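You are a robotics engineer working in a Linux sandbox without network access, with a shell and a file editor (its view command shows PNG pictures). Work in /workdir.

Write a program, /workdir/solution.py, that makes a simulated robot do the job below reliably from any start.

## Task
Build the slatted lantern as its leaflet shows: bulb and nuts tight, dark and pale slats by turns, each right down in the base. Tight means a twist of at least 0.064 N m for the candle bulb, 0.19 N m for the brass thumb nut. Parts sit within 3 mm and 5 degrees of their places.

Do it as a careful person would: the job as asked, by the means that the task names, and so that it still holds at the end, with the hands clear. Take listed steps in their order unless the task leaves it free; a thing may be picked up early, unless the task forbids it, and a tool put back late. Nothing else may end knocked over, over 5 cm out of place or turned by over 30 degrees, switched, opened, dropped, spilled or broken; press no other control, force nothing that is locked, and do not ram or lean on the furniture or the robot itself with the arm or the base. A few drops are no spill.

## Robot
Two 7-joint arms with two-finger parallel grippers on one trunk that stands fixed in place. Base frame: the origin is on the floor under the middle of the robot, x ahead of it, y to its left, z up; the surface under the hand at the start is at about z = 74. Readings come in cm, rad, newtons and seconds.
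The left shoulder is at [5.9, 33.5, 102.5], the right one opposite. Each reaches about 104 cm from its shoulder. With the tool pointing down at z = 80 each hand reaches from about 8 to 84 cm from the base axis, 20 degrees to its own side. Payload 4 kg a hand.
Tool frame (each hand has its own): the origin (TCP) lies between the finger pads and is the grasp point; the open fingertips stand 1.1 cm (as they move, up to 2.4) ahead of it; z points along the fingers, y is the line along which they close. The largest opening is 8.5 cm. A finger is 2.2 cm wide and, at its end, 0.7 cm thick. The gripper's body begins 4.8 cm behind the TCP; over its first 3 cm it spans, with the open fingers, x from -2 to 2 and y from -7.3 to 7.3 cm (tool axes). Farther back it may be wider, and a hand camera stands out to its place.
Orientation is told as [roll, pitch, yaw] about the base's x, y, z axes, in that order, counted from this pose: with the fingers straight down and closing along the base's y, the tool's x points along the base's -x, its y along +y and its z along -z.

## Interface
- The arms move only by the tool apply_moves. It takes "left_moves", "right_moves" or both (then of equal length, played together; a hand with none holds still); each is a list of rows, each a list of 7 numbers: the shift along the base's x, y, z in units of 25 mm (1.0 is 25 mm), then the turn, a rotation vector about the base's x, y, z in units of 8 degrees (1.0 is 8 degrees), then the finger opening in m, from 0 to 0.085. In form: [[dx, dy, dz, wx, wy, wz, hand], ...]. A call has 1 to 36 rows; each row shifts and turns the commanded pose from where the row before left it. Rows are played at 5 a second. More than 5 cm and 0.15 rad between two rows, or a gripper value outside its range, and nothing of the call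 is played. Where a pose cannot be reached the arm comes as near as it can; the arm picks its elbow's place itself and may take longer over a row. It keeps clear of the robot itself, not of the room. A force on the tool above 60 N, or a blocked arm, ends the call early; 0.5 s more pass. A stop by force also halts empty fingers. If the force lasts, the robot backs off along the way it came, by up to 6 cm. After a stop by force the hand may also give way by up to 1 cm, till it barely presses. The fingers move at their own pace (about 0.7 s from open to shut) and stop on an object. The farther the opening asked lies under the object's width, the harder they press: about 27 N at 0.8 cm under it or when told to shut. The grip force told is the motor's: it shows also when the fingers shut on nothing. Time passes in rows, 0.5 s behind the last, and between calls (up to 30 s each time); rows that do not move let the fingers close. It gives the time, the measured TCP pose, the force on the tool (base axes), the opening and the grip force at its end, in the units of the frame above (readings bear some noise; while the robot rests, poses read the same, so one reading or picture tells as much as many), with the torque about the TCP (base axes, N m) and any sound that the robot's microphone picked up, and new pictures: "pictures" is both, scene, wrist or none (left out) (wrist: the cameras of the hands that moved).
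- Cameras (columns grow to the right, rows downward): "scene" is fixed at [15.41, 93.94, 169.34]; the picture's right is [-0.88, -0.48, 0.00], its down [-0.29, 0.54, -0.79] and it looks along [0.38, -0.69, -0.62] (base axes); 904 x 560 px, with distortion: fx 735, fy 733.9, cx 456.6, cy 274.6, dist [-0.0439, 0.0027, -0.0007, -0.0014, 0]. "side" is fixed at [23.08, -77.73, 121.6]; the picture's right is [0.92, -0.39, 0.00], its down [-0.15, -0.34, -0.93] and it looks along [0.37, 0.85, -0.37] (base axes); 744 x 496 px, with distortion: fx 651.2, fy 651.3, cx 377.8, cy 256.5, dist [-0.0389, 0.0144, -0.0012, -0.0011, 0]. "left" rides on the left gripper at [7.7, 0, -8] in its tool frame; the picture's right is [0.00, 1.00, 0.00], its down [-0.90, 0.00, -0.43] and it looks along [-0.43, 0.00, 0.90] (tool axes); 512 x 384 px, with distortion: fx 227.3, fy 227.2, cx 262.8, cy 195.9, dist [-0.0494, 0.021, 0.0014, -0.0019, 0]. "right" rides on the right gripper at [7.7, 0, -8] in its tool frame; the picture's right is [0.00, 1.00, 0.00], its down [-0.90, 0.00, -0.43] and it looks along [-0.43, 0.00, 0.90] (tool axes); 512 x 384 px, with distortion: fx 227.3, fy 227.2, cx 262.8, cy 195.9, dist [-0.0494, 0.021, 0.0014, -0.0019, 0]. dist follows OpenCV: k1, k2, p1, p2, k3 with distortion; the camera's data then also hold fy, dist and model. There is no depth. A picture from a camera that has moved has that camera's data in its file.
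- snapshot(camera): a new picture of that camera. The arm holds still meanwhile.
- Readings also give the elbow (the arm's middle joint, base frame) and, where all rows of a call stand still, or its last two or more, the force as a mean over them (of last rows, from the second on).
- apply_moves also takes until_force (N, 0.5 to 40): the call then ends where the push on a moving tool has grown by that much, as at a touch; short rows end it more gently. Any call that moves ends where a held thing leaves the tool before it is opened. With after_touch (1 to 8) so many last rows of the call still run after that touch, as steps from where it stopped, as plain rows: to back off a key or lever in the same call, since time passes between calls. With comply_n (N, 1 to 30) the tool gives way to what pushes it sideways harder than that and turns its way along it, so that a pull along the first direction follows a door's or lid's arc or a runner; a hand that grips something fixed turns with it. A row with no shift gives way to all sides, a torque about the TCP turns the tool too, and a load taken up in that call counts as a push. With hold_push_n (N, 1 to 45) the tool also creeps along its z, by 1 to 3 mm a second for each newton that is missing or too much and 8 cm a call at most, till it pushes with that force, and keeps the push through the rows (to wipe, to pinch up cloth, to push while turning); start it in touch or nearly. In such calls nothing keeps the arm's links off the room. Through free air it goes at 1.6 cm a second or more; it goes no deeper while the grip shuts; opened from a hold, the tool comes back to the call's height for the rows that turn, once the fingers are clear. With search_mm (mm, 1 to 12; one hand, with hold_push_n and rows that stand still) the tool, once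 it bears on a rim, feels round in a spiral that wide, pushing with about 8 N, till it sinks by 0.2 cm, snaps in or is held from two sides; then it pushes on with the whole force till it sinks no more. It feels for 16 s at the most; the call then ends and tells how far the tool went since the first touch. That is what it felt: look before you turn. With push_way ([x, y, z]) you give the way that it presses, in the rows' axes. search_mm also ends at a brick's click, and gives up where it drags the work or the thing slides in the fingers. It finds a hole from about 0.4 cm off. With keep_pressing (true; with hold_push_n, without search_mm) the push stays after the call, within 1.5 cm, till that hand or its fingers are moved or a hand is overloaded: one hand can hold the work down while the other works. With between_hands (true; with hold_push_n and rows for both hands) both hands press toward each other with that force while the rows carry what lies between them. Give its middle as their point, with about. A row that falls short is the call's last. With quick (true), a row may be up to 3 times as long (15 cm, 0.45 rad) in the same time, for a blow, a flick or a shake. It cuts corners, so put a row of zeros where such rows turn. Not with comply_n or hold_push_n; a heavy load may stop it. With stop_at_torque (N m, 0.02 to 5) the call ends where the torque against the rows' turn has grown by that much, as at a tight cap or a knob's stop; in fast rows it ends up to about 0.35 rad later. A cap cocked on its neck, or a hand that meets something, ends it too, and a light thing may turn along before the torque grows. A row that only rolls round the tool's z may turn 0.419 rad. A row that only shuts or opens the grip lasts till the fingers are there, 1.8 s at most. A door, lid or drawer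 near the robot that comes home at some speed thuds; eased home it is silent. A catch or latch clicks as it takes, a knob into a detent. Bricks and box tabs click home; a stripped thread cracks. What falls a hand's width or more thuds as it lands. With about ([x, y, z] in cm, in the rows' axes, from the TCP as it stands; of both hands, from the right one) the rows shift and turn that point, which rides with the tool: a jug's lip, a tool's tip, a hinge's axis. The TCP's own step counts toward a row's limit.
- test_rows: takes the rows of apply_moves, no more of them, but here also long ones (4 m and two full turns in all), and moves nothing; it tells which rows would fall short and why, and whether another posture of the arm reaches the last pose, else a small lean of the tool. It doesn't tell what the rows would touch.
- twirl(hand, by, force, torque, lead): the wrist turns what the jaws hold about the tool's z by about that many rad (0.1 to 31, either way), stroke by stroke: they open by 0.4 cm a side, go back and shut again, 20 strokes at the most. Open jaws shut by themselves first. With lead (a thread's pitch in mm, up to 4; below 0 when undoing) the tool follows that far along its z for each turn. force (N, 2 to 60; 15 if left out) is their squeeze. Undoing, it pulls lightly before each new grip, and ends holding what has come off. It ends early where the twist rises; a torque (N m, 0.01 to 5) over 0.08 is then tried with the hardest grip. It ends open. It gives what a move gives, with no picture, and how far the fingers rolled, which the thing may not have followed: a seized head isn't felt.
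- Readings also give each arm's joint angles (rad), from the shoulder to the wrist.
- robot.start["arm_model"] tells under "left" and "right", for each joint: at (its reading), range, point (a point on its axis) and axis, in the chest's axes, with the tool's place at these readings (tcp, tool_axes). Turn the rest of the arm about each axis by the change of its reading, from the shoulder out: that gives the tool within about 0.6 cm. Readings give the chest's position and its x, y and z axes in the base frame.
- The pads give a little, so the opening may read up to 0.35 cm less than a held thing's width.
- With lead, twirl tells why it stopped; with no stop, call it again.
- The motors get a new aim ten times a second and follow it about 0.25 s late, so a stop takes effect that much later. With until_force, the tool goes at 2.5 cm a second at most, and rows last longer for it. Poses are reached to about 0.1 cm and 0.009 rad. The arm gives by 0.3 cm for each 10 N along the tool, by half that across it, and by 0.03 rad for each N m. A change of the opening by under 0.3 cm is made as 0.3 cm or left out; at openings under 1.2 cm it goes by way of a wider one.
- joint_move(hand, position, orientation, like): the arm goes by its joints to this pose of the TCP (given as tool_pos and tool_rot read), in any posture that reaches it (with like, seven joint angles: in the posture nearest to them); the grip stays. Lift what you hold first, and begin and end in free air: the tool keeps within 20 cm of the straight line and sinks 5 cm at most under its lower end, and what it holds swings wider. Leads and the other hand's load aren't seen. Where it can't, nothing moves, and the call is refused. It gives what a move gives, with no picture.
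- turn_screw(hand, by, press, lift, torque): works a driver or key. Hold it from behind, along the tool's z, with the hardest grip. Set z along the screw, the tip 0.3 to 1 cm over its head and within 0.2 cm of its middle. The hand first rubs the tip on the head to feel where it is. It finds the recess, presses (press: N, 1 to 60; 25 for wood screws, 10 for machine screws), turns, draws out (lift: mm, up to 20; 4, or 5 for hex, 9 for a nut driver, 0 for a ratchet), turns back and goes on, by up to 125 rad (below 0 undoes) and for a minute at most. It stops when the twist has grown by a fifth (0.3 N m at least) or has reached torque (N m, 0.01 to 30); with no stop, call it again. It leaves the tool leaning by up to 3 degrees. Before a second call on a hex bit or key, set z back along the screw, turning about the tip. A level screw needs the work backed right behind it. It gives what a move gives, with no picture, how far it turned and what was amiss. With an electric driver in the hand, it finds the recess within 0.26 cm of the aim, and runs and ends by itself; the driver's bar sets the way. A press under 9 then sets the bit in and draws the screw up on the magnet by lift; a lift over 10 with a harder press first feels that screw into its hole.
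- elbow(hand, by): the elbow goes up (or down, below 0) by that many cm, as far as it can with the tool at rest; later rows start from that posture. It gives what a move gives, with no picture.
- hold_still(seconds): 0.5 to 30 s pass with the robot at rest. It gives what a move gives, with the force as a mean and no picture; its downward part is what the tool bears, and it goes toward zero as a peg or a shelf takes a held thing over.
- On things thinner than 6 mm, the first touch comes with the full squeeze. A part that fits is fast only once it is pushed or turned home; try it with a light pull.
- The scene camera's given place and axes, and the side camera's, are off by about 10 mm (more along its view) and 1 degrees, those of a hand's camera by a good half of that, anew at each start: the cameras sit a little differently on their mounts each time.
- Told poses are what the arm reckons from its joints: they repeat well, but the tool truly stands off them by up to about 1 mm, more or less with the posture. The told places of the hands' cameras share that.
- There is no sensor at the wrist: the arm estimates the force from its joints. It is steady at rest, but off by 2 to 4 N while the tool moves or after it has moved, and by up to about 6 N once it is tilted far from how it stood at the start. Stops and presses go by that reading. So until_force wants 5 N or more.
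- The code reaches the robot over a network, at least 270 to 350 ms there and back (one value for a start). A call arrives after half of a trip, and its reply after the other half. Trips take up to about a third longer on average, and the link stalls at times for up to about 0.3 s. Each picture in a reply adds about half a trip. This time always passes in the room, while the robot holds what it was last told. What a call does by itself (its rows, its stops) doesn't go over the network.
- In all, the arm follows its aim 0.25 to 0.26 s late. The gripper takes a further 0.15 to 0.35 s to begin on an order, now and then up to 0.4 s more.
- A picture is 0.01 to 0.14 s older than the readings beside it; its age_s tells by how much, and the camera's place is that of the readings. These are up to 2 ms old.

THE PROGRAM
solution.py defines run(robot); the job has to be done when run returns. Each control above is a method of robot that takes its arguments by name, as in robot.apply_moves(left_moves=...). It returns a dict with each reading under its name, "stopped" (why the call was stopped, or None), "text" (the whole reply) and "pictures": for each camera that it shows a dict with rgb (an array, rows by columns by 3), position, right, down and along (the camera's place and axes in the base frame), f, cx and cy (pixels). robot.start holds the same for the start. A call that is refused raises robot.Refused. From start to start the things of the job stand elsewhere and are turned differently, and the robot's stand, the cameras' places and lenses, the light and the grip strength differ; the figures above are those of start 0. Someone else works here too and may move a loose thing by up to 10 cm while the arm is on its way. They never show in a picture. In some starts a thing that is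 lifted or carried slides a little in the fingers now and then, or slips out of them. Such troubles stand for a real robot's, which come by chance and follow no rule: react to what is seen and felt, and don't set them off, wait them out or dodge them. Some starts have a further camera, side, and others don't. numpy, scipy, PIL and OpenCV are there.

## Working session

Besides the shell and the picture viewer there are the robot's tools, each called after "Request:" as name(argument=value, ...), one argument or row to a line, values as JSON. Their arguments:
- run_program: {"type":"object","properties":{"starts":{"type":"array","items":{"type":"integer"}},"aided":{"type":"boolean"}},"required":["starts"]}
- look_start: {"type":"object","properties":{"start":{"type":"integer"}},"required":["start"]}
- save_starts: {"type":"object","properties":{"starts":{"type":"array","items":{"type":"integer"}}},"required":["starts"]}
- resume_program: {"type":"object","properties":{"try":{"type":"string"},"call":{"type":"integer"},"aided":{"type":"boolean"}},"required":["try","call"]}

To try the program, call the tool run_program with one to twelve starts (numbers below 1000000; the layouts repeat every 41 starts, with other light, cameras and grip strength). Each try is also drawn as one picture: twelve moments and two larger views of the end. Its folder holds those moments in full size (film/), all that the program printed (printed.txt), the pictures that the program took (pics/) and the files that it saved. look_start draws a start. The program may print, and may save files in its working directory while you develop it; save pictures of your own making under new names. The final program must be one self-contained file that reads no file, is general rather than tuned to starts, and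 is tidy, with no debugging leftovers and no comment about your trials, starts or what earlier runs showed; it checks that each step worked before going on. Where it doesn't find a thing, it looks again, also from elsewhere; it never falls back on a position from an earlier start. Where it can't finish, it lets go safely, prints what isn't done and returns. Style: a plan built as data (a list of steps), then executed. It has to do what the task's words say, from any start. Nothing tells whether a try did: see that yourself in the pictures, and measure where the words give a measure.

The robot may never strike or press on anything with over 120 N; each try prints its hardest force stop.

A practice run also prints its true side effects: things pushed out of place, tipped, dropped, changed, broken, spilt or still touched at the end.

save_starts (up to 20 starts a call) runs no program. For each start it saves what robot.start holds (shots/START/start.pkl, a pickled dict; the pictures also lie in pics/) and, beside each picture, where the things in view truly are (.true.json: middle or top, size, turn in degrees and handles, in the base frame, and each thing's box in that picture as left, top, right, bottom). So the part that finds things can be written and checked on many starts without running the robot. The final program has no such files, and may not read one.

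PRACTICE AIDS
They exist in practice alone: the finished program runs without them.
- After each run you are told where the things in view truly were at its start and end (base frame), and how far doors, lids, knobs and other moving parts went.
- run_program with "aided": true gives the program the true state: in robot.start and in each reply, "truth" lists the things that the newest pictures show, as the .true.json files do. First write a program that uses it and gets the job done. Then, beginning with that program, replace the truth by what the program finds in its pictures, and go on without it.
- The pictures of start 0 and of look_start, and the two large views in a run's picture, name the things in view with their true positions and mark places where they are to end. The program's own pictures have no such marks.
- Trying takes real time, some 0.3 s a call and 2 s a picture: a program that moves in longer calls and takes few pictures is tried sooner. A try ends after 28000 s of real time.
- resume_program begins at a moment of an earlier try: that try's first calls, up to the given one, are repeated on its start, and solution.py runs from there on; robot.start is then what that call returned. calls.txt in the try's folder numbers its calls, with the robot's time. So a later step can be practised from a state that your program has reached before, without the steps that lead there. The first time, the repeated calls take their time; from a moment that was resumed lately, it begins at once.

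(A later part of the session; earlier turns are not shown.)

```bash
cd /workdir/dev; cat src/c_kit.py src/d_plan.py
```

```text
# ----------------------------------------------------------------------------------------------
# The kit. A part's frame has its origin in the middle of its foot and z along its axis; the
# lantern's frame has its origin in the middle of the base's top face.
# ----------------------------------------------------------------------------------------------

PITCH = 5.8                                 # rods and slots stand this far from the middle
BASE_HEIGHT, SOCKET_TOP, ROD_TIP = 2.4, 3.0, 14.8
FRAME_FOOT, FRAME_TOP = 13.0, 14.0
MAT_THICKNESS = 1.1
QUARTERS = [turn(k * math.pi / 2 * Z) for k in range(4)]
CORNERS = [(q @ (PITCH, PITCH, 0))[:2] for q in QUARTERS]


# Colours against the mat's: the range of log lightness, of log red over blue and of log green over both.
MAT = ((-0.7, 0.3), (-0.12, 0.06), (-0.03, 0.03))
WOOD = ((-0.45, 0.45), (0.24, 0.46), (-0.022, 0.024))
BRASS = ((-0.9, 0.6), (0.25, 1.2), (0.06, 0.4))
BLACK = ((-1.4, -0.45), (-0.02, 0.17), (-0.07, 0.03))
WHITE = ((-0.7, 0.45), (0.08, 0.23), (-0.03, 0.012))
CREAM = ((-0.2, 0.55), (0.07, 0.34), (0.004, 0.055))
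DARK = ((-0.95, -0.22), (0.22, 0.5), (-0.1, -0.015))
PALE = ((-0.6, 0.3), (0.25, 0.48), (0.008, 0.06))


@dataclass(eq=False)
class Kind:
    name: str
    height: float
    solids: list
    colour: tuple
    holes: list = ()                        # their mouths, which look darker than the face round them
    spins: int = 24                         # turns about its axis that leave it the same
    tilts: tuple = (0,)                     # at which it may come to rest, in degrees
    raised: float = 0.4                     # how far above the mat it may be kept
    stand: list = ()                        # what it is kept on
    holds: list = ()                        # height of a grip, how far the fingertips pass it, and width
    leans: tuple = (0, 5, 10, 15, 20, 30, 45, -10, -20, -30, -45)
    side_holds: list = ()                   # for a part that does not stand as it should; the best first
    reversible: bool = False                # whether its ends are alike

    @lru_cache(None)
    def skin(self):
        return np.vstack([solid.skin(0.8) for solid in self.solids])

    @lru_cache(None)
    def core(self):
        """Points that show its colour from all sides."""
        bulk = max(solid.half.prod() for solid in self.solids)
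        inner = [Solid(solid.form, solid.place, np.maximum(solid.half - 0.6, 0.01)).skin(1.3)
                 for solid in self.solids if solid.half.prod() > 0.25 * bulk]
        return np.unique(np.round(np.vstack(inner) * 2) / 2, axis=0)


def mouths(radius, *heights):
    return [rod(radius, z, z) for z in heights]


def slot_mouth(x, y, z):
    return box((x - 0.38, x + 0.38), (y - 1.33, y + 1.33), (z, z))


def slot_mouths(z):
    return [slot_mouth(PITCH, y, z).at(pose(axes=q)) for q in QUARTERS for y in (-1.9, 1.9)]


SLAT_SHAPE = dict(height=17.7, solids=[box((-1.2, 1.2), (-0.25, 0.25), (0, 15.5)), box((-1.6, 1.6), (-0.25, 0.25), (15.5, 17.7))],
                  spins=2, tilts=(0, 90), holds=[(17.3, 0.9, 0.5), (17.5, 0.3, 0.5)], leans=(15, 25, 35, 45, 55, 59, 63, 67),
                  side_holds=[(h, 0.9, w) for h in (9.5, 11.5, 7.5, 5.5, 13.5, 3.5, 1.5) for w in (0.5, 2.4)] + [(16.6, 0.9, 3.2), (16.6, 0.9, 0.5)])
COLLAR = Kind("brass collar", 1.4, [rod(2.83, 0, 1.38, bore=2.62)], BRASS, mouths(1.35, 0.22), tilts=(0, 20, 180),
              holds=[(0.9, 0.75, 5.66)], side_holds=[(0.7, 1.0, 5.66), (0.7, 0.2, 5.66)])
BULB = Kind("candle bulb", 8.6, [rod(0.62, 0.1, 2.2), rod(1.72, 1.4, 8.6, form="egg")], CREAM, tilts=(0, 45, 82, 98),
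            holds=[(5.3, 1.1, 3.45)], leans=(0,),
            side_holds=[(5.0, 1.1, 3.45), (0.6, 0.5, 1.35), (5.0, 0.5, 3.45), (4.2, 0.5, 3.45), (5.8, 0.5, 3.45), (0.2, 0.4, 1.35),
                        (6.8, 0.5, 3.35), (3.2, 0.5, 3.35), (-0.3, 0.4, 1.35)])
SHADE = Kind("opal shade", 11.0, [rod(2.5, 0, 11)], WHITE, mouths(2.22, 0, 11), tilts=(0, 90), reversible=True,
             holds=[(9.8, 1.2, 5.0)], side_holds=[(h, 1.1, 5.0) for h in (4.5, 3, 1.3)])
SLEEVE = Kind("corner sleeve", 13.0, [rod(0.79, 0, 13)], BLACK, mouths(0.38, 0, 13), tilts=(0, 90), reversible=True, stand=[rod(0.4, 0, 3.5)],
              holds=[(11.8, 1.2, 1.55)], leans=(0, 10, 20, 30, 40, 50), side_holds=[(h, 1.0, 1.55) for h in (6.5, 5, 3.5, 2, 0.7)])
FRAME = Kind("top frame", 1.0, [box((4, 7.5), (-7.5, 4), (0, 1)).at(pose(axes=q)) for q in QUARTERS], WOOD,
             slot_mouths(1) + [rod(0.38, 1, 1, x, y) for x, y in CORNERS], spins=4, raised=1.5,
             stand=[box((4.8, 6.8), (-8.8, 8.8), (-1.2, 0)).at(pose(axes=q)) for q in QUARTERS],
             holds=[(0.5, 1.0, 3.5), (0.6, 0.4, 3.5)], leans=(0, 10, 20, 30, -10, -20, -30), side_holds=[(0.5, 1.0, 3.5)])
NUT = Kind("thumb nut", 1.6, [rod(0.58, 0, 0.5), rod(1.18, 0.5, 1.6)], BRASS, mouths(0.32, 0, 1.6), tilts=(0, 38, 90, 140, 180),
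           holds=[(1.05, 0.7, 2.4)], side_holds=[(1.05, 0.7, 2.4), (1.05, 0.2, 2.4)])
DARK_SLAT = Kind("dark slat", colour=DARK, **SLAT_SHAPE)
PALE_SLAT = Kind("pale slat", colour=PALE, **SLAT_SHAPE)
SLATS = (DARK_SLAT, PALE_SLAT)
KIT = {FRAME: 1, SLEEVE: 4, DARK_SLAT: 4, PALE_SLAT: 4, SHADE: 1, COLLAR: 1, BULB: 1, NUT: 4}
BASE = Kind("base", 0.0, [box((-7.5, 7.5), (-7.5, 7.5), (-BASE_HEIGHT, 0)), rod(1.2, 0, SOCKET_TOP)]
            + [rod(0.3, 0, ROD_TIP, x, y) for x, y in CORNERS], WOOD, slot_mouths(0) + mouths(0.73, SOCKET_TOP), spins=4)
RACK = Kind("slat rack", 3.25, [box((-10, 10), (-2.2, 2.2), (0, 3.25))], WOOD, spins=2)
RACK_SLOTS = [pose((x, 0, 0.4), QUARTERS[1]) for x in (-7.5, -2.5, 2.5, 7.5)]
HOLDER = Kind("bulb holder", 2.2, [box((-2, 2), (-2, 2), (0, 2.2))], WOOD, mouths(0.7, 2.2), spins=4)
FINGERS = Kind("open fingers", 0.0, [solid for s in (-1, 1) for solid in (
    box((-1.08, 0.85), (s * 4.25, s * 4.4), (-2.7, 1.0)), box((0, 1.08), (s * 4.415, s * 4.91), (-2.7, 0.7)))], WOOD)
CLEATS = [box((7.5, 8.7), (-4.2, 4.2), (-BASE_HEIGHT, -1.2)).at(pose(axes=q)) for q in QUARTERS]


@dataclass(eq=False)
class Part:
    kind: Kind
    place: np.ndarray
    merit: float = 1.0                      # how well the pictures agreed with it
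    seat: np.ndarray = None                 # where it belongs, once it is there for good

    def solids(self):
        return [solid.at(self.place) for solid in self.kind.solids]

    def middle(self):
        return carry(self.place, (0, 0, self.kind.height / 2))


@dataclass
class Hold:
    """A part in a hand, with its pose in the tool's frame."""
    part: Part
    offset: np.ndarray
    width: float
    interim: bool = False                   # whether the other hand is to take it over


@dataclass
class Bench:
    """All that is known about the things on the table."""
    floor: float = 75.0                     # the mat's top; the table is at about 74
    lantern: np.ndarray = None
    mat: Solid = None
    area: tuple = None                      # where loose parts are looked for
    surroundings: list = field(default_factory=list)
    fixtures: list = field(default_factory=list)
    parts: list = field(default_factory=list)

    def things(self, *without):
        """The solids that stand on the mat."""
        cleats = [] if self.lantern is None else [solid.at(self.lantern) for solid in CLEATS]
        return cleats + [solid for part in self.fixtures + self.parts if part not in without for solid in part.solids()]

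    def solids(self, *without):
        return [self.mat, *self.surroundings, *self.things(*without)]

    def all(self, kind):
        return [part for part in self.fixtures + self.parts if part.kind is kind]

    def fitted(self, *kinds):
        return [part for part in self.parts if part.kind in kinds and part.seat is not None]

    def loose(self, *kinds):
        return [part for part in self.parts if part.kind in kinds and part.seat is None]

    def surrounds(self, part):
        """Whether a part is on or in the lantern."""
        return np.abs(carry(inverse(self.lantern), part.middle())[:2]).max() < 7.5

    def ceiling(self):
        """The height above which the way is free."""
        return self.floor + 20.0


# ----------------------------------------------------------------------------------------------
# Choosing grips and ways
# ----------------------------------------------------------------------------------------------

RELEASE_PLAY = 0.9                          # how much wider the fingers open to let a part go
MEETING, APPROACH = (50.0, 0.0, 106.0), 7.0  # where the hands pass a part on, and their straight way to it
ALL_WAYS = (X, Y, Z, -X, -Y, -Z)


def grip_pose(kind, hold, lean, flush=(-Z,), steep=0.55):
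    """The tool's pose in a part's frame; along the ways that they point steeply, the fingertips stay within its outline."""
    height, depth, width = hold
    axes = facing(math.pi / 2 * (kind in SLATS and width > 1), lean)
    tip = height * Z + depth * axes[:, 2]
    for way in flush:
        if way @ axes[:, 2] > steep:
            tip -= way * max(tip @ way + 1.1 * abs(way @ axes[:, 0]) + 0.15 - (kind.skin() @ way).max(), 0)
    return pose(tip - fingertip(width) * axes[:, 2], axes)


@lru_cache(None)
def grips(kind, leans=None):
    """The ways to hold a kind of part: a cost, the tool's pose in the part's frame and the width.

    These are the usual grips, or else the side holds at some leans in degrees."""
    if leans is None:
        ways = [(0.6 * rank + 0.5 * abs(lean * DEG) + 0.6 * (lean < 0), hold, lean, () if kind.stand else (-Z,), 0.55)
                for (rank, hold), lean in product(enumerate(kind.holds), kind.leans)]
    else:
        ways = [(0.1 * rank + cost, hold, lean, ALL_WAYS, steep)
                for (rank, hold), lean, (cost, steep) in product(enumerate(kind.side_holds), leans, ((0, 2), (0.3, 0.55), (0.5, 0.45)))]
    found = {}
    for (cost, hold, lean, flush, steep), side in product(ways, (-5.75, 5.75) if kind is FRAME else (0,)):
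        grip = shifted(grip_pose(kind, hold, lean * DEG, flush, steep), side * Y)
        if leans is None or room_along([grip], hold[2], kind.solids, cap=0.1) > -0.2:
            found.setdefault(grip.round(3).tobytes(), (cost, grip, hold[2]))
    return list(found.values())


def makeshift_grips(kind):
    return grips(kind, tuple(range(-165, 181, 15)))


def end_for_end(kind, place):
    return place @ pose(kind.height * Z, DOWN)


def spins(kind, place):
    """The poses in which a part is the same as at a place; one of them has its y axis level."""
    if kind.spins > 4:
        axis = place[:3, 2]
        side = unit(np.cross(Z, axis)) if abs(axis[2]) < math.cos(3 * DEG) else unit(np.cross(axis, X))
        place = pose(place[:3, 3], np.column_stack([np.cross(side, axis), side, axis]))
    return [end @ pose(axes=turn(2 * math.pi * k / kind.spins * Z))
            for end in [place, end_for_end(kind, place)][:1 + kind.reversible] for k in range(kind.spins)]


def twin(kind, place, like):
    """Of the poses in which a part is the same as at a place, the one that is turned most like another."""
    if kind.reversible and place[:3, 2] @ like[:3, 2] < 0:
        place = end_for_end(kind, place)
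    if kind.spins > 4:
        return pose(place[:3, 3], turn_between(like[:3, 2], place[:3, 2]) @ like[:3, :3])
    return min(spins(kind, place), key=lambda p: gap_between(p, like)[1])


def room_along(path, opening, solids, held=None, cap=1.5):
    """The least room that the hand, and what it holds, has along a path."""
    points, margins = hand_skin(round(opening, 1))
    if held is not None:
        load = carry(held.offset, held.part.kind.skin())
        points, margins = np.vstack([points, load]), np.concatenate([margins, np.full(len(load), 0.1)])
    least = cap
    for first in range(0, len(path), 4):
        least = min(least, clearance(np.array([carry(p, points) for p in path[first:first + 4]]), margins, solids, cap))
        if least < -0.5:
            break
    return least


def room_between(arm, tools, other, other_tool):
    """The least room between one arm at some poses and the other at one."""
    points = np.vstack([carry(other_tool, hand_skin(WIDEST)[0][::2]), other.forearm(other_tool).skin(4)])
    return clearance(points, 0.5, [solid for tool in tools for solid in arm.solids(tool)], 4)


def rise_needed(tool, ceiling, held=None):
    lowest = carry(tool, hand_skin(WIDEST / 2)[0])[:, 2].min()
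    if held is not None:
        lowest = min(lowest, carry(tool @ held.offset, held.part.kind.skin())[:, 2].min())
    return max(ceiling - lowest, 0.0)


def column(arm, foot, straight, rise, step=2.0):
    """Poses from a pose upward: upright as far as straight, then leaning as the reach demands."""
    rise = max(rise, straight)
    heights = np.unique(np.concatenate([np.linspace(0, straight, math.ceil(straight / step) + 1),
                                        np.linspace(straight, rise, math.ceil((rise - straight) / step) + 1)]))
    return [shifted(foot, h * Z) if h <= straight else arm.within_reach(shifted(foot, h * Z)) for h in heights]


def column_cost(arm, bench, foot, straight, opening, held, bound, leeway):
    """What it costs to come down onto a pose and to leave it again; infinite where it cannot be done."""
    if foot[2, 2] > -0.3:
        return math.inf
    strain = max(arm.strain(foot), arm.strain(shifted(foot, straight * Z)))
    cost = 1.5 * strain ** 2 + 0.1 * abs(arm.wrist_joints(foot)[1] - 2.0) + 0.08 * max(-arm.sign * foot[1, 3] - 5, 0)
    if strain > 1 + leeway or cost >= bound:
        return math.inf
    solids = bench.solids(held.part)
    if room_along([foot], opening, solids, cap=0.1) < -leeway:
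        return math.inf
    underside = carry(foot @ held.offset, held.part.kind.skin())[:, 2].min()
    tall = [solid for solid in solids if solid.extent()[1][2] > underside + 0.4]
    path = column(arm, foot, straight, rise_needed(foot, bench.ceiling(), held))
    cost += 0.3 * max(arm.strain(p) for p in path[::3]) ** 2 + gap_between(path[0], path[-1])[1]
    free = [p for p in path if p[2, 3] - foot[2, 3] > straight + 0.01]
    room = min(room_along(path, opening, tall), room_along(free, opening, tall, held) + 0.5 * held.interim)
    return math.inf if room < -leeway else cost + 0.6 * (1.5 - room) ** 2


def best_column(arm, bench, held, place, straight, opening, bound=math.inf, leeway=0.0):
    """The cost and the tool's pose of the cheapest way to have a held part at a place; no pose where there is none."""
    best = bound, None
    tools = [p @ inverse(held.offset) for p in spins(held.part.kind, place)]
    for tool in sorted((tool for tool in tools if tool[2, 2] < -0.3), key=arm.strain):
        cost = column_cost(arm, bench, tool, straight, opening, held, best[0], leeway)
        if cost < best[0]:
            best = cost, tool
    return best


@dataclass
class Transfer:
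    """How a part gets from where it lies to a place."""
    arm: Arm
    held: Hold
    pick: np.ndarray
    opening: float
    cost: float


def draw_out(bench, part):
    """How far a part is lifted straight up from where it rests."""
    if tilt(part.place) > 15 * DEG:
        return 0.8
    if bench.surrounds(part):
        return max(bench.lantern[2, 3] + ROD_TIP + 0.3 - part.place[2, 3], 0.8)
    return 3.6 if part.kind in (SLEEVE, *SLATS) else 2.2 if part.kind in (BULB, FRAME) else 0.8


def openings(width):
    """How wide the fingers may open to go round a part, and what that costs."""
    return (min(width + 1.8, WIDEST), 0.0), (width + 0.7, 0.5)


def best_transfer(arms, bench, parts, place, straight, choice):
    """The cheapest way to take one of the parts to a place with one of some grips, or None."""
    best, kind = None, parts[0].kind
    for arm, (cost, grip, width) in product(arms, choice):
        bound = best.cost if best else math.inf
        holds = [Hold(part, inverse(grip), width) for part in parts]
        if not any((p @ grip)[2, 2] < -0.3 for part in parts for p in spins(kind, part.place)):
            continue
        more, put = best_column(arm, bench, holds[0], place, straight, width + RELEASE_PLAY, bound - cost)
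        for held, (opening, extra) in product(holds, openings(width)) if put is not None else ():
            spent = cost + more + extra
            last, pick = best_column(arm, bench, held, held.part.place, draw_out(bench, held.part), opening, bound - spent)
            if pick is not None:
                bound = spent + last
                best = Transfer(arm, held, pick, opening, bound)
    return best


def placing_grips(arm, bench, part, place, straight):
    """The usual grips with which an arm can put a part at a place, with what that costs."""
    found = [(cost, grip, width, *best_column(arm, bench, Hold(part, inverse(grip), width), place, straight, width + RELEASE_PLAY))
             for cost, grip, width in grips(part.kind)]
    return [(cost + more, grip, width) for cost, grip, width, more, tool in found if tool is not None]


def best_pick(handicaps, bench, part, bound=math.inf):
    """The cheapest way for one of some arms to get hold of a part anyhow, or None."""
    best, options = None, []
    for place, (cost, grip, width) in product(spins(part.kind, part.place), makeshift_grips(part.kind)):
        tool = place @ grip
        if tool[2, 2] < -0.45:
            cost += 0.8 * math.acos(min(-tool[2, 2], 1)) + 1.5 * abs(tool[2, 1])
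            options += [(cost + handicap + extra, arm, tool, Hold(part, inverse(grip), width, True), opening)
                        for (arm, handicap), (opening, extra) in product(handicaps.items(), openings(width))]
    for least, arm, tool, held, opening in sorted(options, key=lambda option: option[0]):
        if least >= bound:
            break
        cost = least + column_cost(arm, bench, tool, draw_out(bench, part), opening, held, bound - least, 0.0)
        if cost < bound:
            best, bound = Transfer(arm, held, tool, opening, cost), cost
    return best


def best_handover(giver, taker, bench, choice):
    """The poses of both hands at which the taker gets one of some grips on the giver's part, and its hold; or None."""
    held, part, fits = giver.held, giver.held.part, []
    hand = [solid for solid, _ in hand_solids(round(held.width + RELEASE_PLAY, 1))]
    for (cost, grip, width), place in product(choice, spins(part.kind, held.offset)):
        tool = place @ grip
        apart = [tool] + [p for d in (2, 4, APPROACH) for p in (tool @ pose(-d * Z), shifted(tool, d * Z))]
        room = room_along(apart, width + RELEASE_PLAY, hand)
        if room > 0.15:
            fits.append((cost + (1.5 - room) ** 2, tool, Hold(part, inverse(grip), width)))
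    middle = carry(held.offset, part.kind.height / 2 * Z)
    poses = [pose(MEETING, facing(-giver.sign * yaw * DEG, lean * DEG) @ turn(roll * DEG * Z)) @ pose(-middle)
             for yaw, lean, roll in product(range(30, 121, 30), (30, 50, 70, 90), range(0, 360, 30))]
    poses = [(strain, p) for strain, p in ((giver.strain(p), p) for p in poses) if strain < 0.8]
    options = []
    for (cost, tool, hold), (strain, given) in product(sorted(fits, key=lambda fit: fit[0])[:16], poses):
        taken = given @ tool
        strain = max(strain, taker.strain(taken)) if taken[2, 2] < 0.05 else math.inf
        if strain < 0.8:
            options.append((cost + 2 * strain + (1 + taken[2, 2]) ** 2 + (1 + given[2, 2]) ** 2, given, taken, hold))
    for _, given, taken, hold in sorted(options, key=lambda option: option[0]):
        ends = [(giver, given), (taker, taken), (giver, given @ pose(-APPROACH * Z)), (taker, taken @ pose(-APPROACH * Z))]
        forearms = clearance(giver.forearm(given).skin(3), 0, taker.solids(taken), 4), clearance(taker.forearm(taken).skin(3), 0, giver.solids(given), 4)
        if min(forearms) > 3 and all(arm.strain(tool) < 0.9 and room_along([tool], WIDEST, bench.solids(part)) > 1 for arm, tool in ends):
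            return given, taken, hold
    return None


def best_stroke(arms, bench, nut):
    """The arm, and its poses from the first to the last, that turn a nut clockwise the farthest in one grip."""
    best = None, []
    solids, width = bench.solids(nut), NUT.holds[0][2]
    for lean, arm in product((0, 10, 15, 20, 25, 30, -15, -20, -25, -30), arms):
        grip = grip_pose(NUT, NUT.holds[0], lean * DEG)
        tools = [pose(nut.place[:3, 3], turn(-15 * k * DEG * Z)) @ grip for k in range(24)]
        rolls = [arm.wrist_joints(tool)[1] for tool in tools]
        easy = [arm.strain(tool) < 0.95 and roll < 3.0 for tool, roll in zip(tools, rolls)]
        if sum(easy) > len(best[1]):
            free = [ok and room_along([tool], width + RELEASE_PLAY, solids, cap=0.1) >= 0 for ok, tool in zip(easy, tools)]
            for first in range(24):
                run = list(takewhile(lambda k: free[k] and (k == first or abs(rolls[k] - rolls[k - 1]) < 1),
                                     ((first + n) % 24 for n in range(24))))
                steps = (len(run) - 1) // 3 * 3
                if steps + 1 > max(len(best[1]), 1):
                    best = arm, [tools[k] for k in run[(len(run) - steps - 1) // 2:][:steps + 1]]
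    return best


def openness(bench, points, *without):
    """How free some points on the mat are from its edges and from things, tall ones above all."""
    rooms = [solid.distance(points) - 0.1 * (solid.extent()[1][2] - bench.floor) for solid in bench.things(*without)]
    return np.min(rooms + [(bench.mat.half - np.abs(carry(inverse(bench.mat.place), points)))[:, :2].min(1) - 1], 0)


def best_poke(arms, bench, part, way, distance):
    """The arm, its opening and the path on which one of its fingers pushes a part along a way; or None."""
    best, solids, middle = (0.0, None), bench.solids(part), part.middle()
    skin = carry(part.place, part.kind.skin()) - middle
    rear = middle + way * min(skin[np.abs(skin @ np.cross(Z, way)) < 1.1] @ way)
    for arm, opening, yaw, lean, side, height in product(arms, (6.2, WIDEST), range(0, 360, 30), (0, 15), (-1, 1), (-0.5, 0.4)):
        axes = facing(yaw * DEG, lean * DEG)
        tip = np.array([*(rear - 1.9 * way)[:2], max(middle[2] + height, bench.floor + 0.3)])
        start = pose(tip + axes @ (0, side * (opening / 2 + 0.35), -fingertip(opening)), axes)
        end = shifted(start, (distance + 1.0) * way)
        if max(arm.strain(start), arm.strain(end)) < 0.9 and room_along([start], opening, solids + part.solids(), cap=0.1) > 0.05:
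            rises = [p for foot in (start, end) for p in column(arm, foot, 1.0, rise_needed(foot, bench.ceiling()))]
            worth = room_along(line(start, end, 1.0) + rises, opening, solids) / (2 + height + max(-arm.sign * start[1, 3], 0) / 5)
            if worth > best[0]:
                best = worth, (arm, opening, [start] + line(start, end, 0.3))
    return best[1]


def best_shove(arms, bench, part):
    """The push that best gets a part to where it is easily taken, or None."""
    options, skin = [], carry(part.place, part.kind.skin())
    for angle in range(0, 360, 15):
        way, snug = turn(angle * DEG * Z) @ X, 0.1
        for distance in range(1, 12):
            snug = min(snug, clearance(skin + distance * way, 0, [bench.mat, *bench.things(part)], 0.1))
            room = openness(bench, part.middle() + distance * way[None], part)[0]
            if snug > -0.25 and distance > 1 and room > 0:
                options.append((0.15 * distance - 2 * snug - 0.5 * min(room, 2), angle, way, distance))
    hopeless, place = set(), part.place
    for _, angle, way, distance in sorted(options, key=lambda option: option[0]):
        if angle not in hopeless:
            part.place = shifted(place, distance * way)
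            easy = best_pick(dict.fromkeys(arms, 0), bench, part, 2.0)
            part.place = place
            poke = easy and best_poke(arms, bench, part, way, distance)
            if poke:
                return poke
            hopeless |= {angle} if easy else set()
    return None


def route(arm, goal, bench, other):
    """A path from where the arm stands to a pose that keeps clear of the things and of the other arm, or None."""
    start, best, opening = arm.tool, (0.0, None), max(arm.grip, arm.opening)
    solids = bench.solids(arm.held and arm.held.part)

    def raised(p, extra):
        return arm.within_reach(shifted(p, rise_needed(p, bench.ceiling() + extra, arm.held) * Z))

    def drawn_in(p):
        return arm.within_reach(shifted(p, (arm.shoulder + (42, 0, 0) - p[:3, 3]) * (1, 0.5, 0)))

    def room(path):
        apart = room_between(arm, path[::3], other, other.tool)
        return min(room_along(path, opening, solids, arm.held), room_along(path, opening, other.solids(), arm.held, 3) / 2, apart / 2)

    high, back = (raised(start, 3), raised(goal, 3)), arm.within_reach(start @ pose(-7 * Z))
    aside = [arm.within_reach(shifted(p, 12 * arm.sign * Y)) for p in high]
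    enough = min(1.2, room([start]), room([goal])) - 0.05
    for stops in ([], [raised(start, 0), raised(goal, 0)], high, [aside[0], aside[1], high[1]], [aside[0], aside[1]],
                  [high[0], drawn_in(high[0]), drawn_in(high[1]), high[1]], [raised(start, 9), raised(goal, 9)],
                  [back, drawn_in(high[0]), drawn_in(high[1]), high[1]], [drawn_in(start), drawn_in(high[0]), drawn_in(high[1]), high[1]]):
        stops = [start, *(stop for stop in stops if max(gap_between(stop, start)) > 1e-4), goal]
        legs = [arm.sweep(a, b) for a, b in zip(stops, stops[1:]) if max(gap_between(a, b)) > 1e-4]
        if any(leg is None for leg in legs):
            continue
        path = [p for leg in legs for p in leg] or [goal]
        if min(arm.stretch(p) for p in path) < NEAR_REACH - 1:
            continue
        least = room([p for a, b in zip([start] + path, path) for p in line(a, b, 1.6, 0.1)])
        if least >= enough:
            return path
        if least > best[0]:
            best = least, path
    return best[1]


def best_lookout(arm, bench, worker, tools, held):
    """The pose from which the idle hand best sees a part that the other holds at some poses."""
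    kind, solids = held.part.kind, bench.solids(held.part)
    places = [tool @ held.offset for tool in (tools[0], tools[-1])]
    target = np.mean([carry(place, (0, 0, 0.3 * kind.height)) for place in places], 0)
    scenes = [(carry(place, kind.core()), worker.solids(tool, held.width) + bench.things(held.part))
              for place, tool in zip(places, (tools[0], tools[-1]))]

    def worth(tool):
        eye, along = (tool @ CAMERA_MOUNT)[:3, [3, 2]].T
        sight = unit(target - eye)
        if arm.strain(tool) > 0.9 or angle_between(sight, along) > 22 * DEG or length(target - eye) > 34:
            return 0.0
        shares = [1 - np.any([solid.blocks(eye, points, -0.1) for solid in screens], 0).mean() for points, screens in scenes]
        return (0.1 + 0.3 * shares[0] + 0.6 * shares[1]) * (0.4 + min(abs(sight @ tools[0][:3, 1]), 0.7)) * (2 - length(target - eye) / 60)

    options = [(1.25 * worth(arm.tool), arm.tool)]
    for yaw, lean, distance in product(range(0, 360, 15), (20, 35), (24, 30)):
        camera = pose(axes=facing(yaw * DEG, lean * DEG)) @ CAMERA_MOUNT
        tool = pose(target - distance * camera[:3, 2], camera[:3, :3]) @ inverse(CAMERA_MOUNT)
        options.append((worth(tool) * (1 - 0.15 * arm.strain(tool) - 0.02 * abs(arm.wrist_joints(tool)[1] - arm.joints[6])), tool))
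    for value, tool in sorted(options, key=lambda option: -option[0]):
        if value > 0 and room_along([tool], WIDEST, solids) > 1.2 and room_between(worker, tools[::3] + tools[-1:], arm, tool) > 2.5:
            return tool
    return None
```

```bash
cd /workdir/dev; cat src/e_view.py
```

```text
# ----------------------------------------------------------------------------------------------
# Pictures, and fitting the known shapes to their edges
# ----------------------------------------------------------------------------------------------

POOR_MERIT, FAIR_MERIT, GOOD_MERIT = 0.25, 0.36, 0.55
FIXED = (1e-3,) * 3 + (1e-5,) * 3
TONE_MIX = np.array([[0.33, 0.34, 0.33], [0.9, -0.9, 0], [0.45, 0.45, -0.9]], np.float32)
SHADE_MIX = np.array([[0.33, 0.34, 0.33], [1, 0, -1], [-0.5, 1, -0.5]], np.float32)


def remembered(method):
    """Keeps a method's results for as long as its object lives."""
    def recall(self, *key):
        if (method, key) not in self.known:
            self.known[method, key] = method(self, *key)
        return self.known[method, key]
    return recall


class View:
    """A picture, the pose of its camera, and the solids that stood in front of it."""

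    def __init__(self, picture, lens_error=np.eye(4), screens=()):
        self.rgb, self.screens = np.ascontiguousarray(picture["rgb"]), list(screens)
        self.focal = np.array([picture["f"], picture.get("fy", picture["f"])], float)
        self.centre = np.array([picture["cx"], picture["cy"]], float)
        self.distortion = np.array(picture.get("dist", np.zeros(5)), float)
        axes = np.column_stack([picture["right"], picture["down"], picture["along"]])
        self.told = pose(picture["position"], Rotation.from_matrix(axes).as_matrix())
        self.place = self.told @ lens_error
        self.size = np.array(self.rgb.shape[1::-1])
        self.tones = cv2.GaussianBlur(self.rgb.astype(np.float32) @ TONE_MIX.T, (0, 0), 0.6)
        across, down = (cv2.Sobel(self.tones, -1, *order) / 8 for order in ((1, 0), (0, 1)))
        energy = (across ** 2 + down ** 2).sum(2)
        self.grain = 1.0 + math.sqrt(np.percentile(energy, 40))
        lean = np.dstack([(across ** 2 - down ** 2).sum(2), 2 * (across * down).sum(2)])
        self.edges = cv2.GaussianBlur(lean / (energy + (2.5 * self.grain) ** 2)[..., None], (0, 0), 0.7)
        self.white, self.known = np.full(3, 150.0), {}

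    @property
    def eye(self):
        return self.place[:3, 3]

    def project(self, points):
        local = (points - self.eye) @ self.place[:3, :3]
        depth = np.maximum(local[..., 2], 1e-3)
        x, y = np.clip(local[..., 0] / depth, -2, 2), np.clip(local[..., 1] / depth, -2, 2)
        k1, k2, p1, p2, k3 = self.distortion
        r2 = x * x + y * y
        scale = 1 + r2 * (k1 + r2 * (k2 + r2 * k3)) * (r2 < 3) + 2 * (p1 * y + p2 * x)
        return np.stack([x * scale + p2 * r2, y * scale + p1 * r2], -1) * self.focal + self.centre

    def rays(self, pixels):
        flat = cv2.undistortPoints(((pixels - self.centre) / self.focal).reshape(-1, 1, 2), np.eye(3), self.distortion)
        return unit(np.column_stack([flat[:, 0], np.ones(len(flat))]) @ self.place[:3, :3].T)

    def sees(self, points, solids=(), screened=True):
        pixels = self.project(points)
        seen = ((pixels > 4) & (pixels < self.size - 5)).all(1)
        if not seen.any():
            return seen
        ways = unit(points - self.eye)
        middle = unit(ways[seen].mean(0))
        spread = math.acos(min((ways[seen] @ middle).min(), 1))
        for solid in [*self.screens, *solids] if screened else solids:
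            to_solid = solid.place[:3, 3] - self.eye
            far, size = length(to_solid), length(solid.half)
            if far < size or math.acos(np.clip(to_solid @ middle / far, -1, 1)) < spread + math.asin(size / far):
                seen &= ~solid.blocks(self.eye, points)
        return seen

    @cached_property
    def clear(self):
        """1 where the picture is not taken up by the robot itself, else 0."""
        columns, rows = np.meshgrid(*(np.arange(2, n, 4.0) - 0.5 for n in self.size))
        points = self.eye + 100 * self.rays(np.dstack([columns, rows]))
        hidden = np.any([solid.blocks(self.eye, points, -0.15) for solid in self.screens] + [points[:, 0] * 0], 0)
        return cv2.resize(1 - hidden.reshape(rows.shape).astype(np.float32), tuple(self.size))

    @remembered
    def likeness(self, colour):
        """How well each pixel agrees with a colour, beside whether it counts."""
        shades = np.log((cv2.GaussianBlur(self.rgb.astype(np.float32), (0, 0), 0.8) + 8) / (self.white + 8)) @ SHADE_MIX.T
        low, high = np.transpose(colour)
        outside = np.maximum(np.maximum(low - shades, shades - high), 0) / (0.12, 0.035, 0.008)
        return np.dstack([np.exp(-(outside ** 2).sum(2)) * self.clear, self.clear]).astype(np.float32)


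def sample(image, pixels):
    """An image's values at some pixels."""
    flat = pixels.reshape(-1, 2).astype(np.float32)
    table = np.resize(flat, (len(flat) // 1000 + 1, 1000, 2))
    values = cv2.remap(image, table, None, cv2.INTER_LINEAR, borderMode=cv2.BORDER_CONSTANT)
    return values.reshape(-1, *image.shape[2:])[:len(flat)].reshape(*pixels.shape[:-1], *image.shape[2:])


class Trace:
    """The edges of a thing that a view ought to show, as points in the thing's frame."""

    def __init__(self, kind, place, view, solids, pixels_apart=3.0):
        self.view = view
        eye = carry(inverse(place), view.eye)
        spacing = pixels_apart * length(eye - kind.height / 2 * Z) / view.focal[0]
        pieces = []
        for piece in [*kind.solids, *kind.holes]:
            points, along, inward, contour = piece.outline(eye, spacing)
            hole = piece.half[2] == 0
            keep = contour if hole else np.ones(len(points), bool)
            for other in kind.solids:
                if other is not piece:
                    keep = keep & ~other.blocks(eye, points) & (hole | (other.distance(points) > 0.01))
            foreshortened = np.linalg.norm(np.cross(along, unit(points - eye)), axis=1)
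            darker = contour & (kind.colour in (BLACK, DARK) or hole and kind is not COLLAR)
            pieces.append(np.column_stack([points, along, inward, np.where(contour, 1, 0.3) * foreshortened, darker])[keep])
        pieces = np.vstack(pieces)
        self.whole = pieces[:, 9].sum()
        pieces = pieces[view.sees(carry(place, pieces[:, :3]), solids, kind is not FINGERS)]
        self.points, self.along, self.inward = pieces[:, :3], pieces[:, 3:6], pieces[:, 6:9]
        self.weight, self.darker = pieces[:, 9], pieces[:, 10] > 0

    def laid(self, place):
        """The edge points in the room and in the picture, and the edges' outward normals in the picture."""
        points = carry(place, self.points)
        pixels, ahead, inside = self.view.project(points + 0.01 * np.stack([0 * points, self.along, self.inward]) @ place[:3, :3].T)
        normals = unit(ahead - pixels)[:, ::-1] * (1, -1)
        return points, pixels, normals * np.where(((inside - pixels) * normals).sum(1) > 0, -1, 1)[:, None]

    def match(self, pixels, normals, reach):
        """How far the nearest fitting edge lies along each normal, and how sure that is."""
        steps = np.arange(-reach - 1, reach + 1.01, 0.5)
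        beside = normals[:, None, None, ::-1] * (1, -1) * np.array([-1.2, 0, 1.2])[:, None]
        tones = sample(self.view.tones, pixels[:, None, None] + steps[:, None, None] * normals[:, None, None] + beside).mean(2)
        slope = tones[:, 2:] - tones[:, :-2]
        strength = np.linalg.norm(slope, axis=2) * np.where(self.darker[:, None] & (slope[..., 0] < 0), 0.25, 1)
        before, here, after = strength[:, :-2], strength[:, 1:-1], strength[:, 2:]
        appeal = np.sqrt(here) * ((here >= before) & (here > after)) * np.exp(-0.7 * (steps[2:-2] / reach) ** 2)
        pick = np.arange(len(pixels)), appeal.argmax(1)
        before, here, after = before[pick], here[pick], after[pick]
        offset = steps[2:-2][pick[1]] + 0.25 * np.clip((after - before) / np.maximum(2 * here - before - after, 1e-6), -1, 1)
        return offset, (appeal[pick] > 0) * here ** 4 / (here ** 4 + (2 * self.view.grain) ** 4)


def traces(kind, place, views, solids, pixels_apart=3.0):
    middle = carry(place, [kind.height / 2 * Z])
    near = [view for view in views if (np.abs(view.project(middle) - view.size / 2) < view.size * 0.9).all()]
    return [t for t in (Trace(kind, place, view, solids, pixels_apart) for view in near) if len(t.points) >= 4]


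def scan(kind, place, shifts, views, solids):
    """How well the pictures' edges agree with a thing at each of some shifts from a pose."""
    total, weight = np.zeros(len(shifts)), 6.0
    for trace in traces(kind, place, views, solids, 5.0):
        some = slice(None, None, len(trace.points) // 50 + 1)
        points, _, normals = (values[some] for values in trace.laid(place))
        wanted = np.column_stack([normals[:, 0] ** 2 - normals[:, 1] ** 2, 2 * normals[:, 0] * normals[:, 1]])
        found = sample(trace.view.edges, trace.view.project(points + shifts[:, None]))
        total += np.maximum((found * wanted).sum(2), -0.2) @ trace.weight[some]
        weight += trace.weight[some].sum()
    return total / weight


@dataclass(eq=False)
class Body:
    """A thing to be fitted. The slack is how far it may shift and turn in the pivot's frame."""
    kind: Kind
    place: np.ndarray
    views: list
    solids: list                            # what may hide it
    slack: tuple = FIXED
    pivot: np.ndarray = None
    agreement: float = 0.0                  # the share of the expected edges that is there
    seen: float = 0.0                       # how many whole outlines the pictures ought to show

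    def merit(self):
        share = colour_share(self.kind, self.place, self.views, self.solids)
        return self.agreement * min(1, self.seen + 0.4) * min(1, 0.2 + 2 * share)

    def is_there(self):
        return self.agreement > 0.55 or self.merit() > POOR_MERIT


def fit(bodies, rigs=(), reaches=(3, 2, 1.5, 1.5)):
    """Moves things, and the cameras of each rig alike, till the things' edges lie on the pictures'.

    A rig is a pair of views and their slack. Each thing may look a little larger or smaller than its model."""
    found = [(n, trace) for n, body in enumerate(bodies) for trace in traces(body.kind, body.place, body.views, body.solids)]
    pivots = [pose(carry(b.place, b.kind.height / 2 * Z)) if b.pivot is None else b.pivot for b in bodies]
    slacks = [(*b.slack, 0.06 / np.ptp(b.kind.skin(), axis=0).max()) for b in bodies] + [(*slack, 1) for _, slack in rigs]
    prior = np.diag(1 / np.square(np.ravel(slacks)))
    change, moves = np.zeros(len(prior)), [np.eye(4)] * (len(bodies) + len(rigs))
    first = {thing: thing.place for thing in [*bodies, *(view for views, _ in rigs for view in views)]}

    def levers(frame, points, pull):
        pull = pull @ frame[:3, :3]
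        return np.hstack([pull, np.cross(carry(inverse(frame), points), pull)])

    for reach in reaches if found else ():
        slopes, offsets, weights, owners = [], [], [], []
        for n, trace in found:
            points, pixels, normals = trace.laid(bodies[n].place)
            offset, sure = trace.match(pixels, normals, reach)
            pull = ((trace.view.project(points + 0.01 * np.eye(3)[:, None]) - pixels) * normals).sum(2).T / 0.01
            slope = np.zeros((len(points), len(moves), 7))
            slope[:, n, :6] = levers(shifted(pivots[n], pivots[n][:3, :3] @ moves[n][:3, 3]), points, pull)
            slope[:, n, 6] = ((points - carry(bodies[n].place, bodies[n].kind.height / 2 * Z)) * pull).sum(1)
            for m, (views, _) in enumerate(rigs, len(bodies)):
                slope[:, m, :6] = -levers(trace.view.place, points, pull) * (trace.view in views)
            for column, values in zip((slopes, offsets, weights, owners),
                                      (slope.reshape(len(points), -1), offset, sure * trace.weight, np.full(len(points), n))):
                column.append(values)
        slopes, offsets, weights, owners = (np.concatenate(column) for column in (slopes, offsets, weights, owners))
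        step = np.zeros(len(change))
        for scale in np.array([1, 0.6, 0.4, 0.35]) * reach:
            trust = weights / (1 + ((offsets - slopes @ step) / scale) ** 2) ** 2
            step = np.linalg.solve(slopes.T @ (slopes * trust[:, None]) + prior, slopes.T @ (trust * offsets) - prior @ change)
        change = change + step
        change[6::7] = 0
        moves = [pose(c[:3], turn(c[3:6])) for c in change.reshape(-1, 7)]
        hits = weights * np.exp(-((offsets - slopes @ step) / 0.9) ** 2)
        for n, body in enumerate(bodies):
            body.place = pivots[n] @ moves[n] @ inverse(pivots[n]) @ first[body]
            body.agreement = hits[owners == n].sum() / (sum(t.weight.sum() for m, t in found if m == n) + 3)
            body.seen = sum(t.weight.sum() / t.whole for m, t in found if m == n)
        for (views, _), move in zip(rigs, moves[len(bodies):]):
            for view in views:
                view.place = first[view] @ move


def refit(body, shifts, swings=((0, 0, 0),)):
    """Fits a thing that has most likely stayed, but may have moved by one of some shifts and swings in its pivot's frame."""
    pivot, rough = pose(carry(body.place, body.kind.height / 2 * Z)) if body.pivot is None else body.pivot, []
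    shifts = shifts @ pivot[:3, :3].T
    for swing in swings:
        place = turned(body.place, pivot[:3, :3] @ swing, pivot[:3, 3])
        scores = scan(body.kind, place, shifts, body.views, body.solids) - np.linalg.norm(shifts * (0.06, 0.06, 0.015), axis=1)
        rough.append((scores.max(), shifted(place, shifts[scores.argmax()])))
    rival = replace(body, place=max(rough, key=lambda item: item[0])[1])
    for each in body, rival:
        fit([each], reaches=(5, 3, 2, 1.5))
    return rival if rival.merit() > 1.05 * body.merit() + 0.02 else body


def grid(x, y, z, step):
    """Shifts up to a bound along each axis."""
    return np.array(list(product(*(np.arange(-bound, bound + step / 2, step) for bound in (x, y, z)))))


def colour_share(kind, place, views, solids):
    """The share of a thing's visible body that has its colour."""
    points = carry(place, kind.core())
    votes = sum(view.sees(points + 0.6 * unit(view.eye - points), solids) @ sample(view.likeness(kind.colour), view.project(points))
                for view in views)
    return votes[0] / (votes[1] + 0.5)


def calibrate(views):
    """The error of a hand camera's mount that makes the features of its pictures meet in the room."""
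    sift, features, pairs = cv2.SIFT_create(1500, contrastThreshold=0.02), [], []
    for view in views:
        grey = cv2.resize(cv2.cvtColor(view.rgb, cv2.COLOR_RGB2GRAY), None, fx=1.5, fy=1.5, interpolation=cv2.INTER_CUBIC)
        keys, looks = sift.detectAndCompute(grey, None)
        pixels = (np.array([key.pt for key in keys]).reshape(-1, 2) + 0.25) / 1.5 - 0.5
        features.append((view.rays(pixels) @ view.place[:3, :3], looks))

    def misses(error, pairs):
        mount, result = pose(error[:3], turn(error[3:])), []
        for a, b, ways_a, ways_b in pairs:
            a, b = a.told @ mount, b.told @ mount
            plane = unit(np.cross(b[:3, 3] - a[:3, 3], ways_a @ a[:3, :3].T))
            result.append((plane * (ways_b @ b[:3, :3].T)).sum(1) * views[0].focal[0])
        return np.concatenate(result)

    for (a, (ways_a, looks_a)), (b, (ways_b, looks_b)) in combinations(zip(views, features), 2):
        matches = np.array([(m.queryIdx, m.trainIdx) for m, second in cv2.BFMatcher().knnMatch(looks_a, looks_b, k=2)
                            if m.distance < 0.75 * second.distance]).reshape(-1, 2)
        if len(matches) >= 8 and length(a.eye - b.eye) > 3:
            ways_a, ways_b = ways_a[matches[:, 0]], ways_b[matches[:, 1]]
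            good = (np.linalg.norm(ways_a - ways_b, axis=1) > 0.02) & (np.abs(misses(np.zeros(6), [(a, b, ways_a, ways_b)])) < 12)
            pairs.append((a, b, ways_a[good], ways_b[good]))
    if sum(len(pair[2]) for pair in pairs) < 60:
        raise Trouble("the pictures have too little in common to calibrate a hand camera")
    error, usual = np.zeros(6), np.array([0.6, 0.6, 0.6, 0.012, 0.012, 0.012])
    for scale in (2, 0.6, 0.3):
        error = least_squares(lambda e: np.append(misses(e, pairs), 0.15 * e / usual), error, loss="cauchy", f_scale=scale, x_scale=usual).x
    return pose(error[:3], turn(error[3:]))
```

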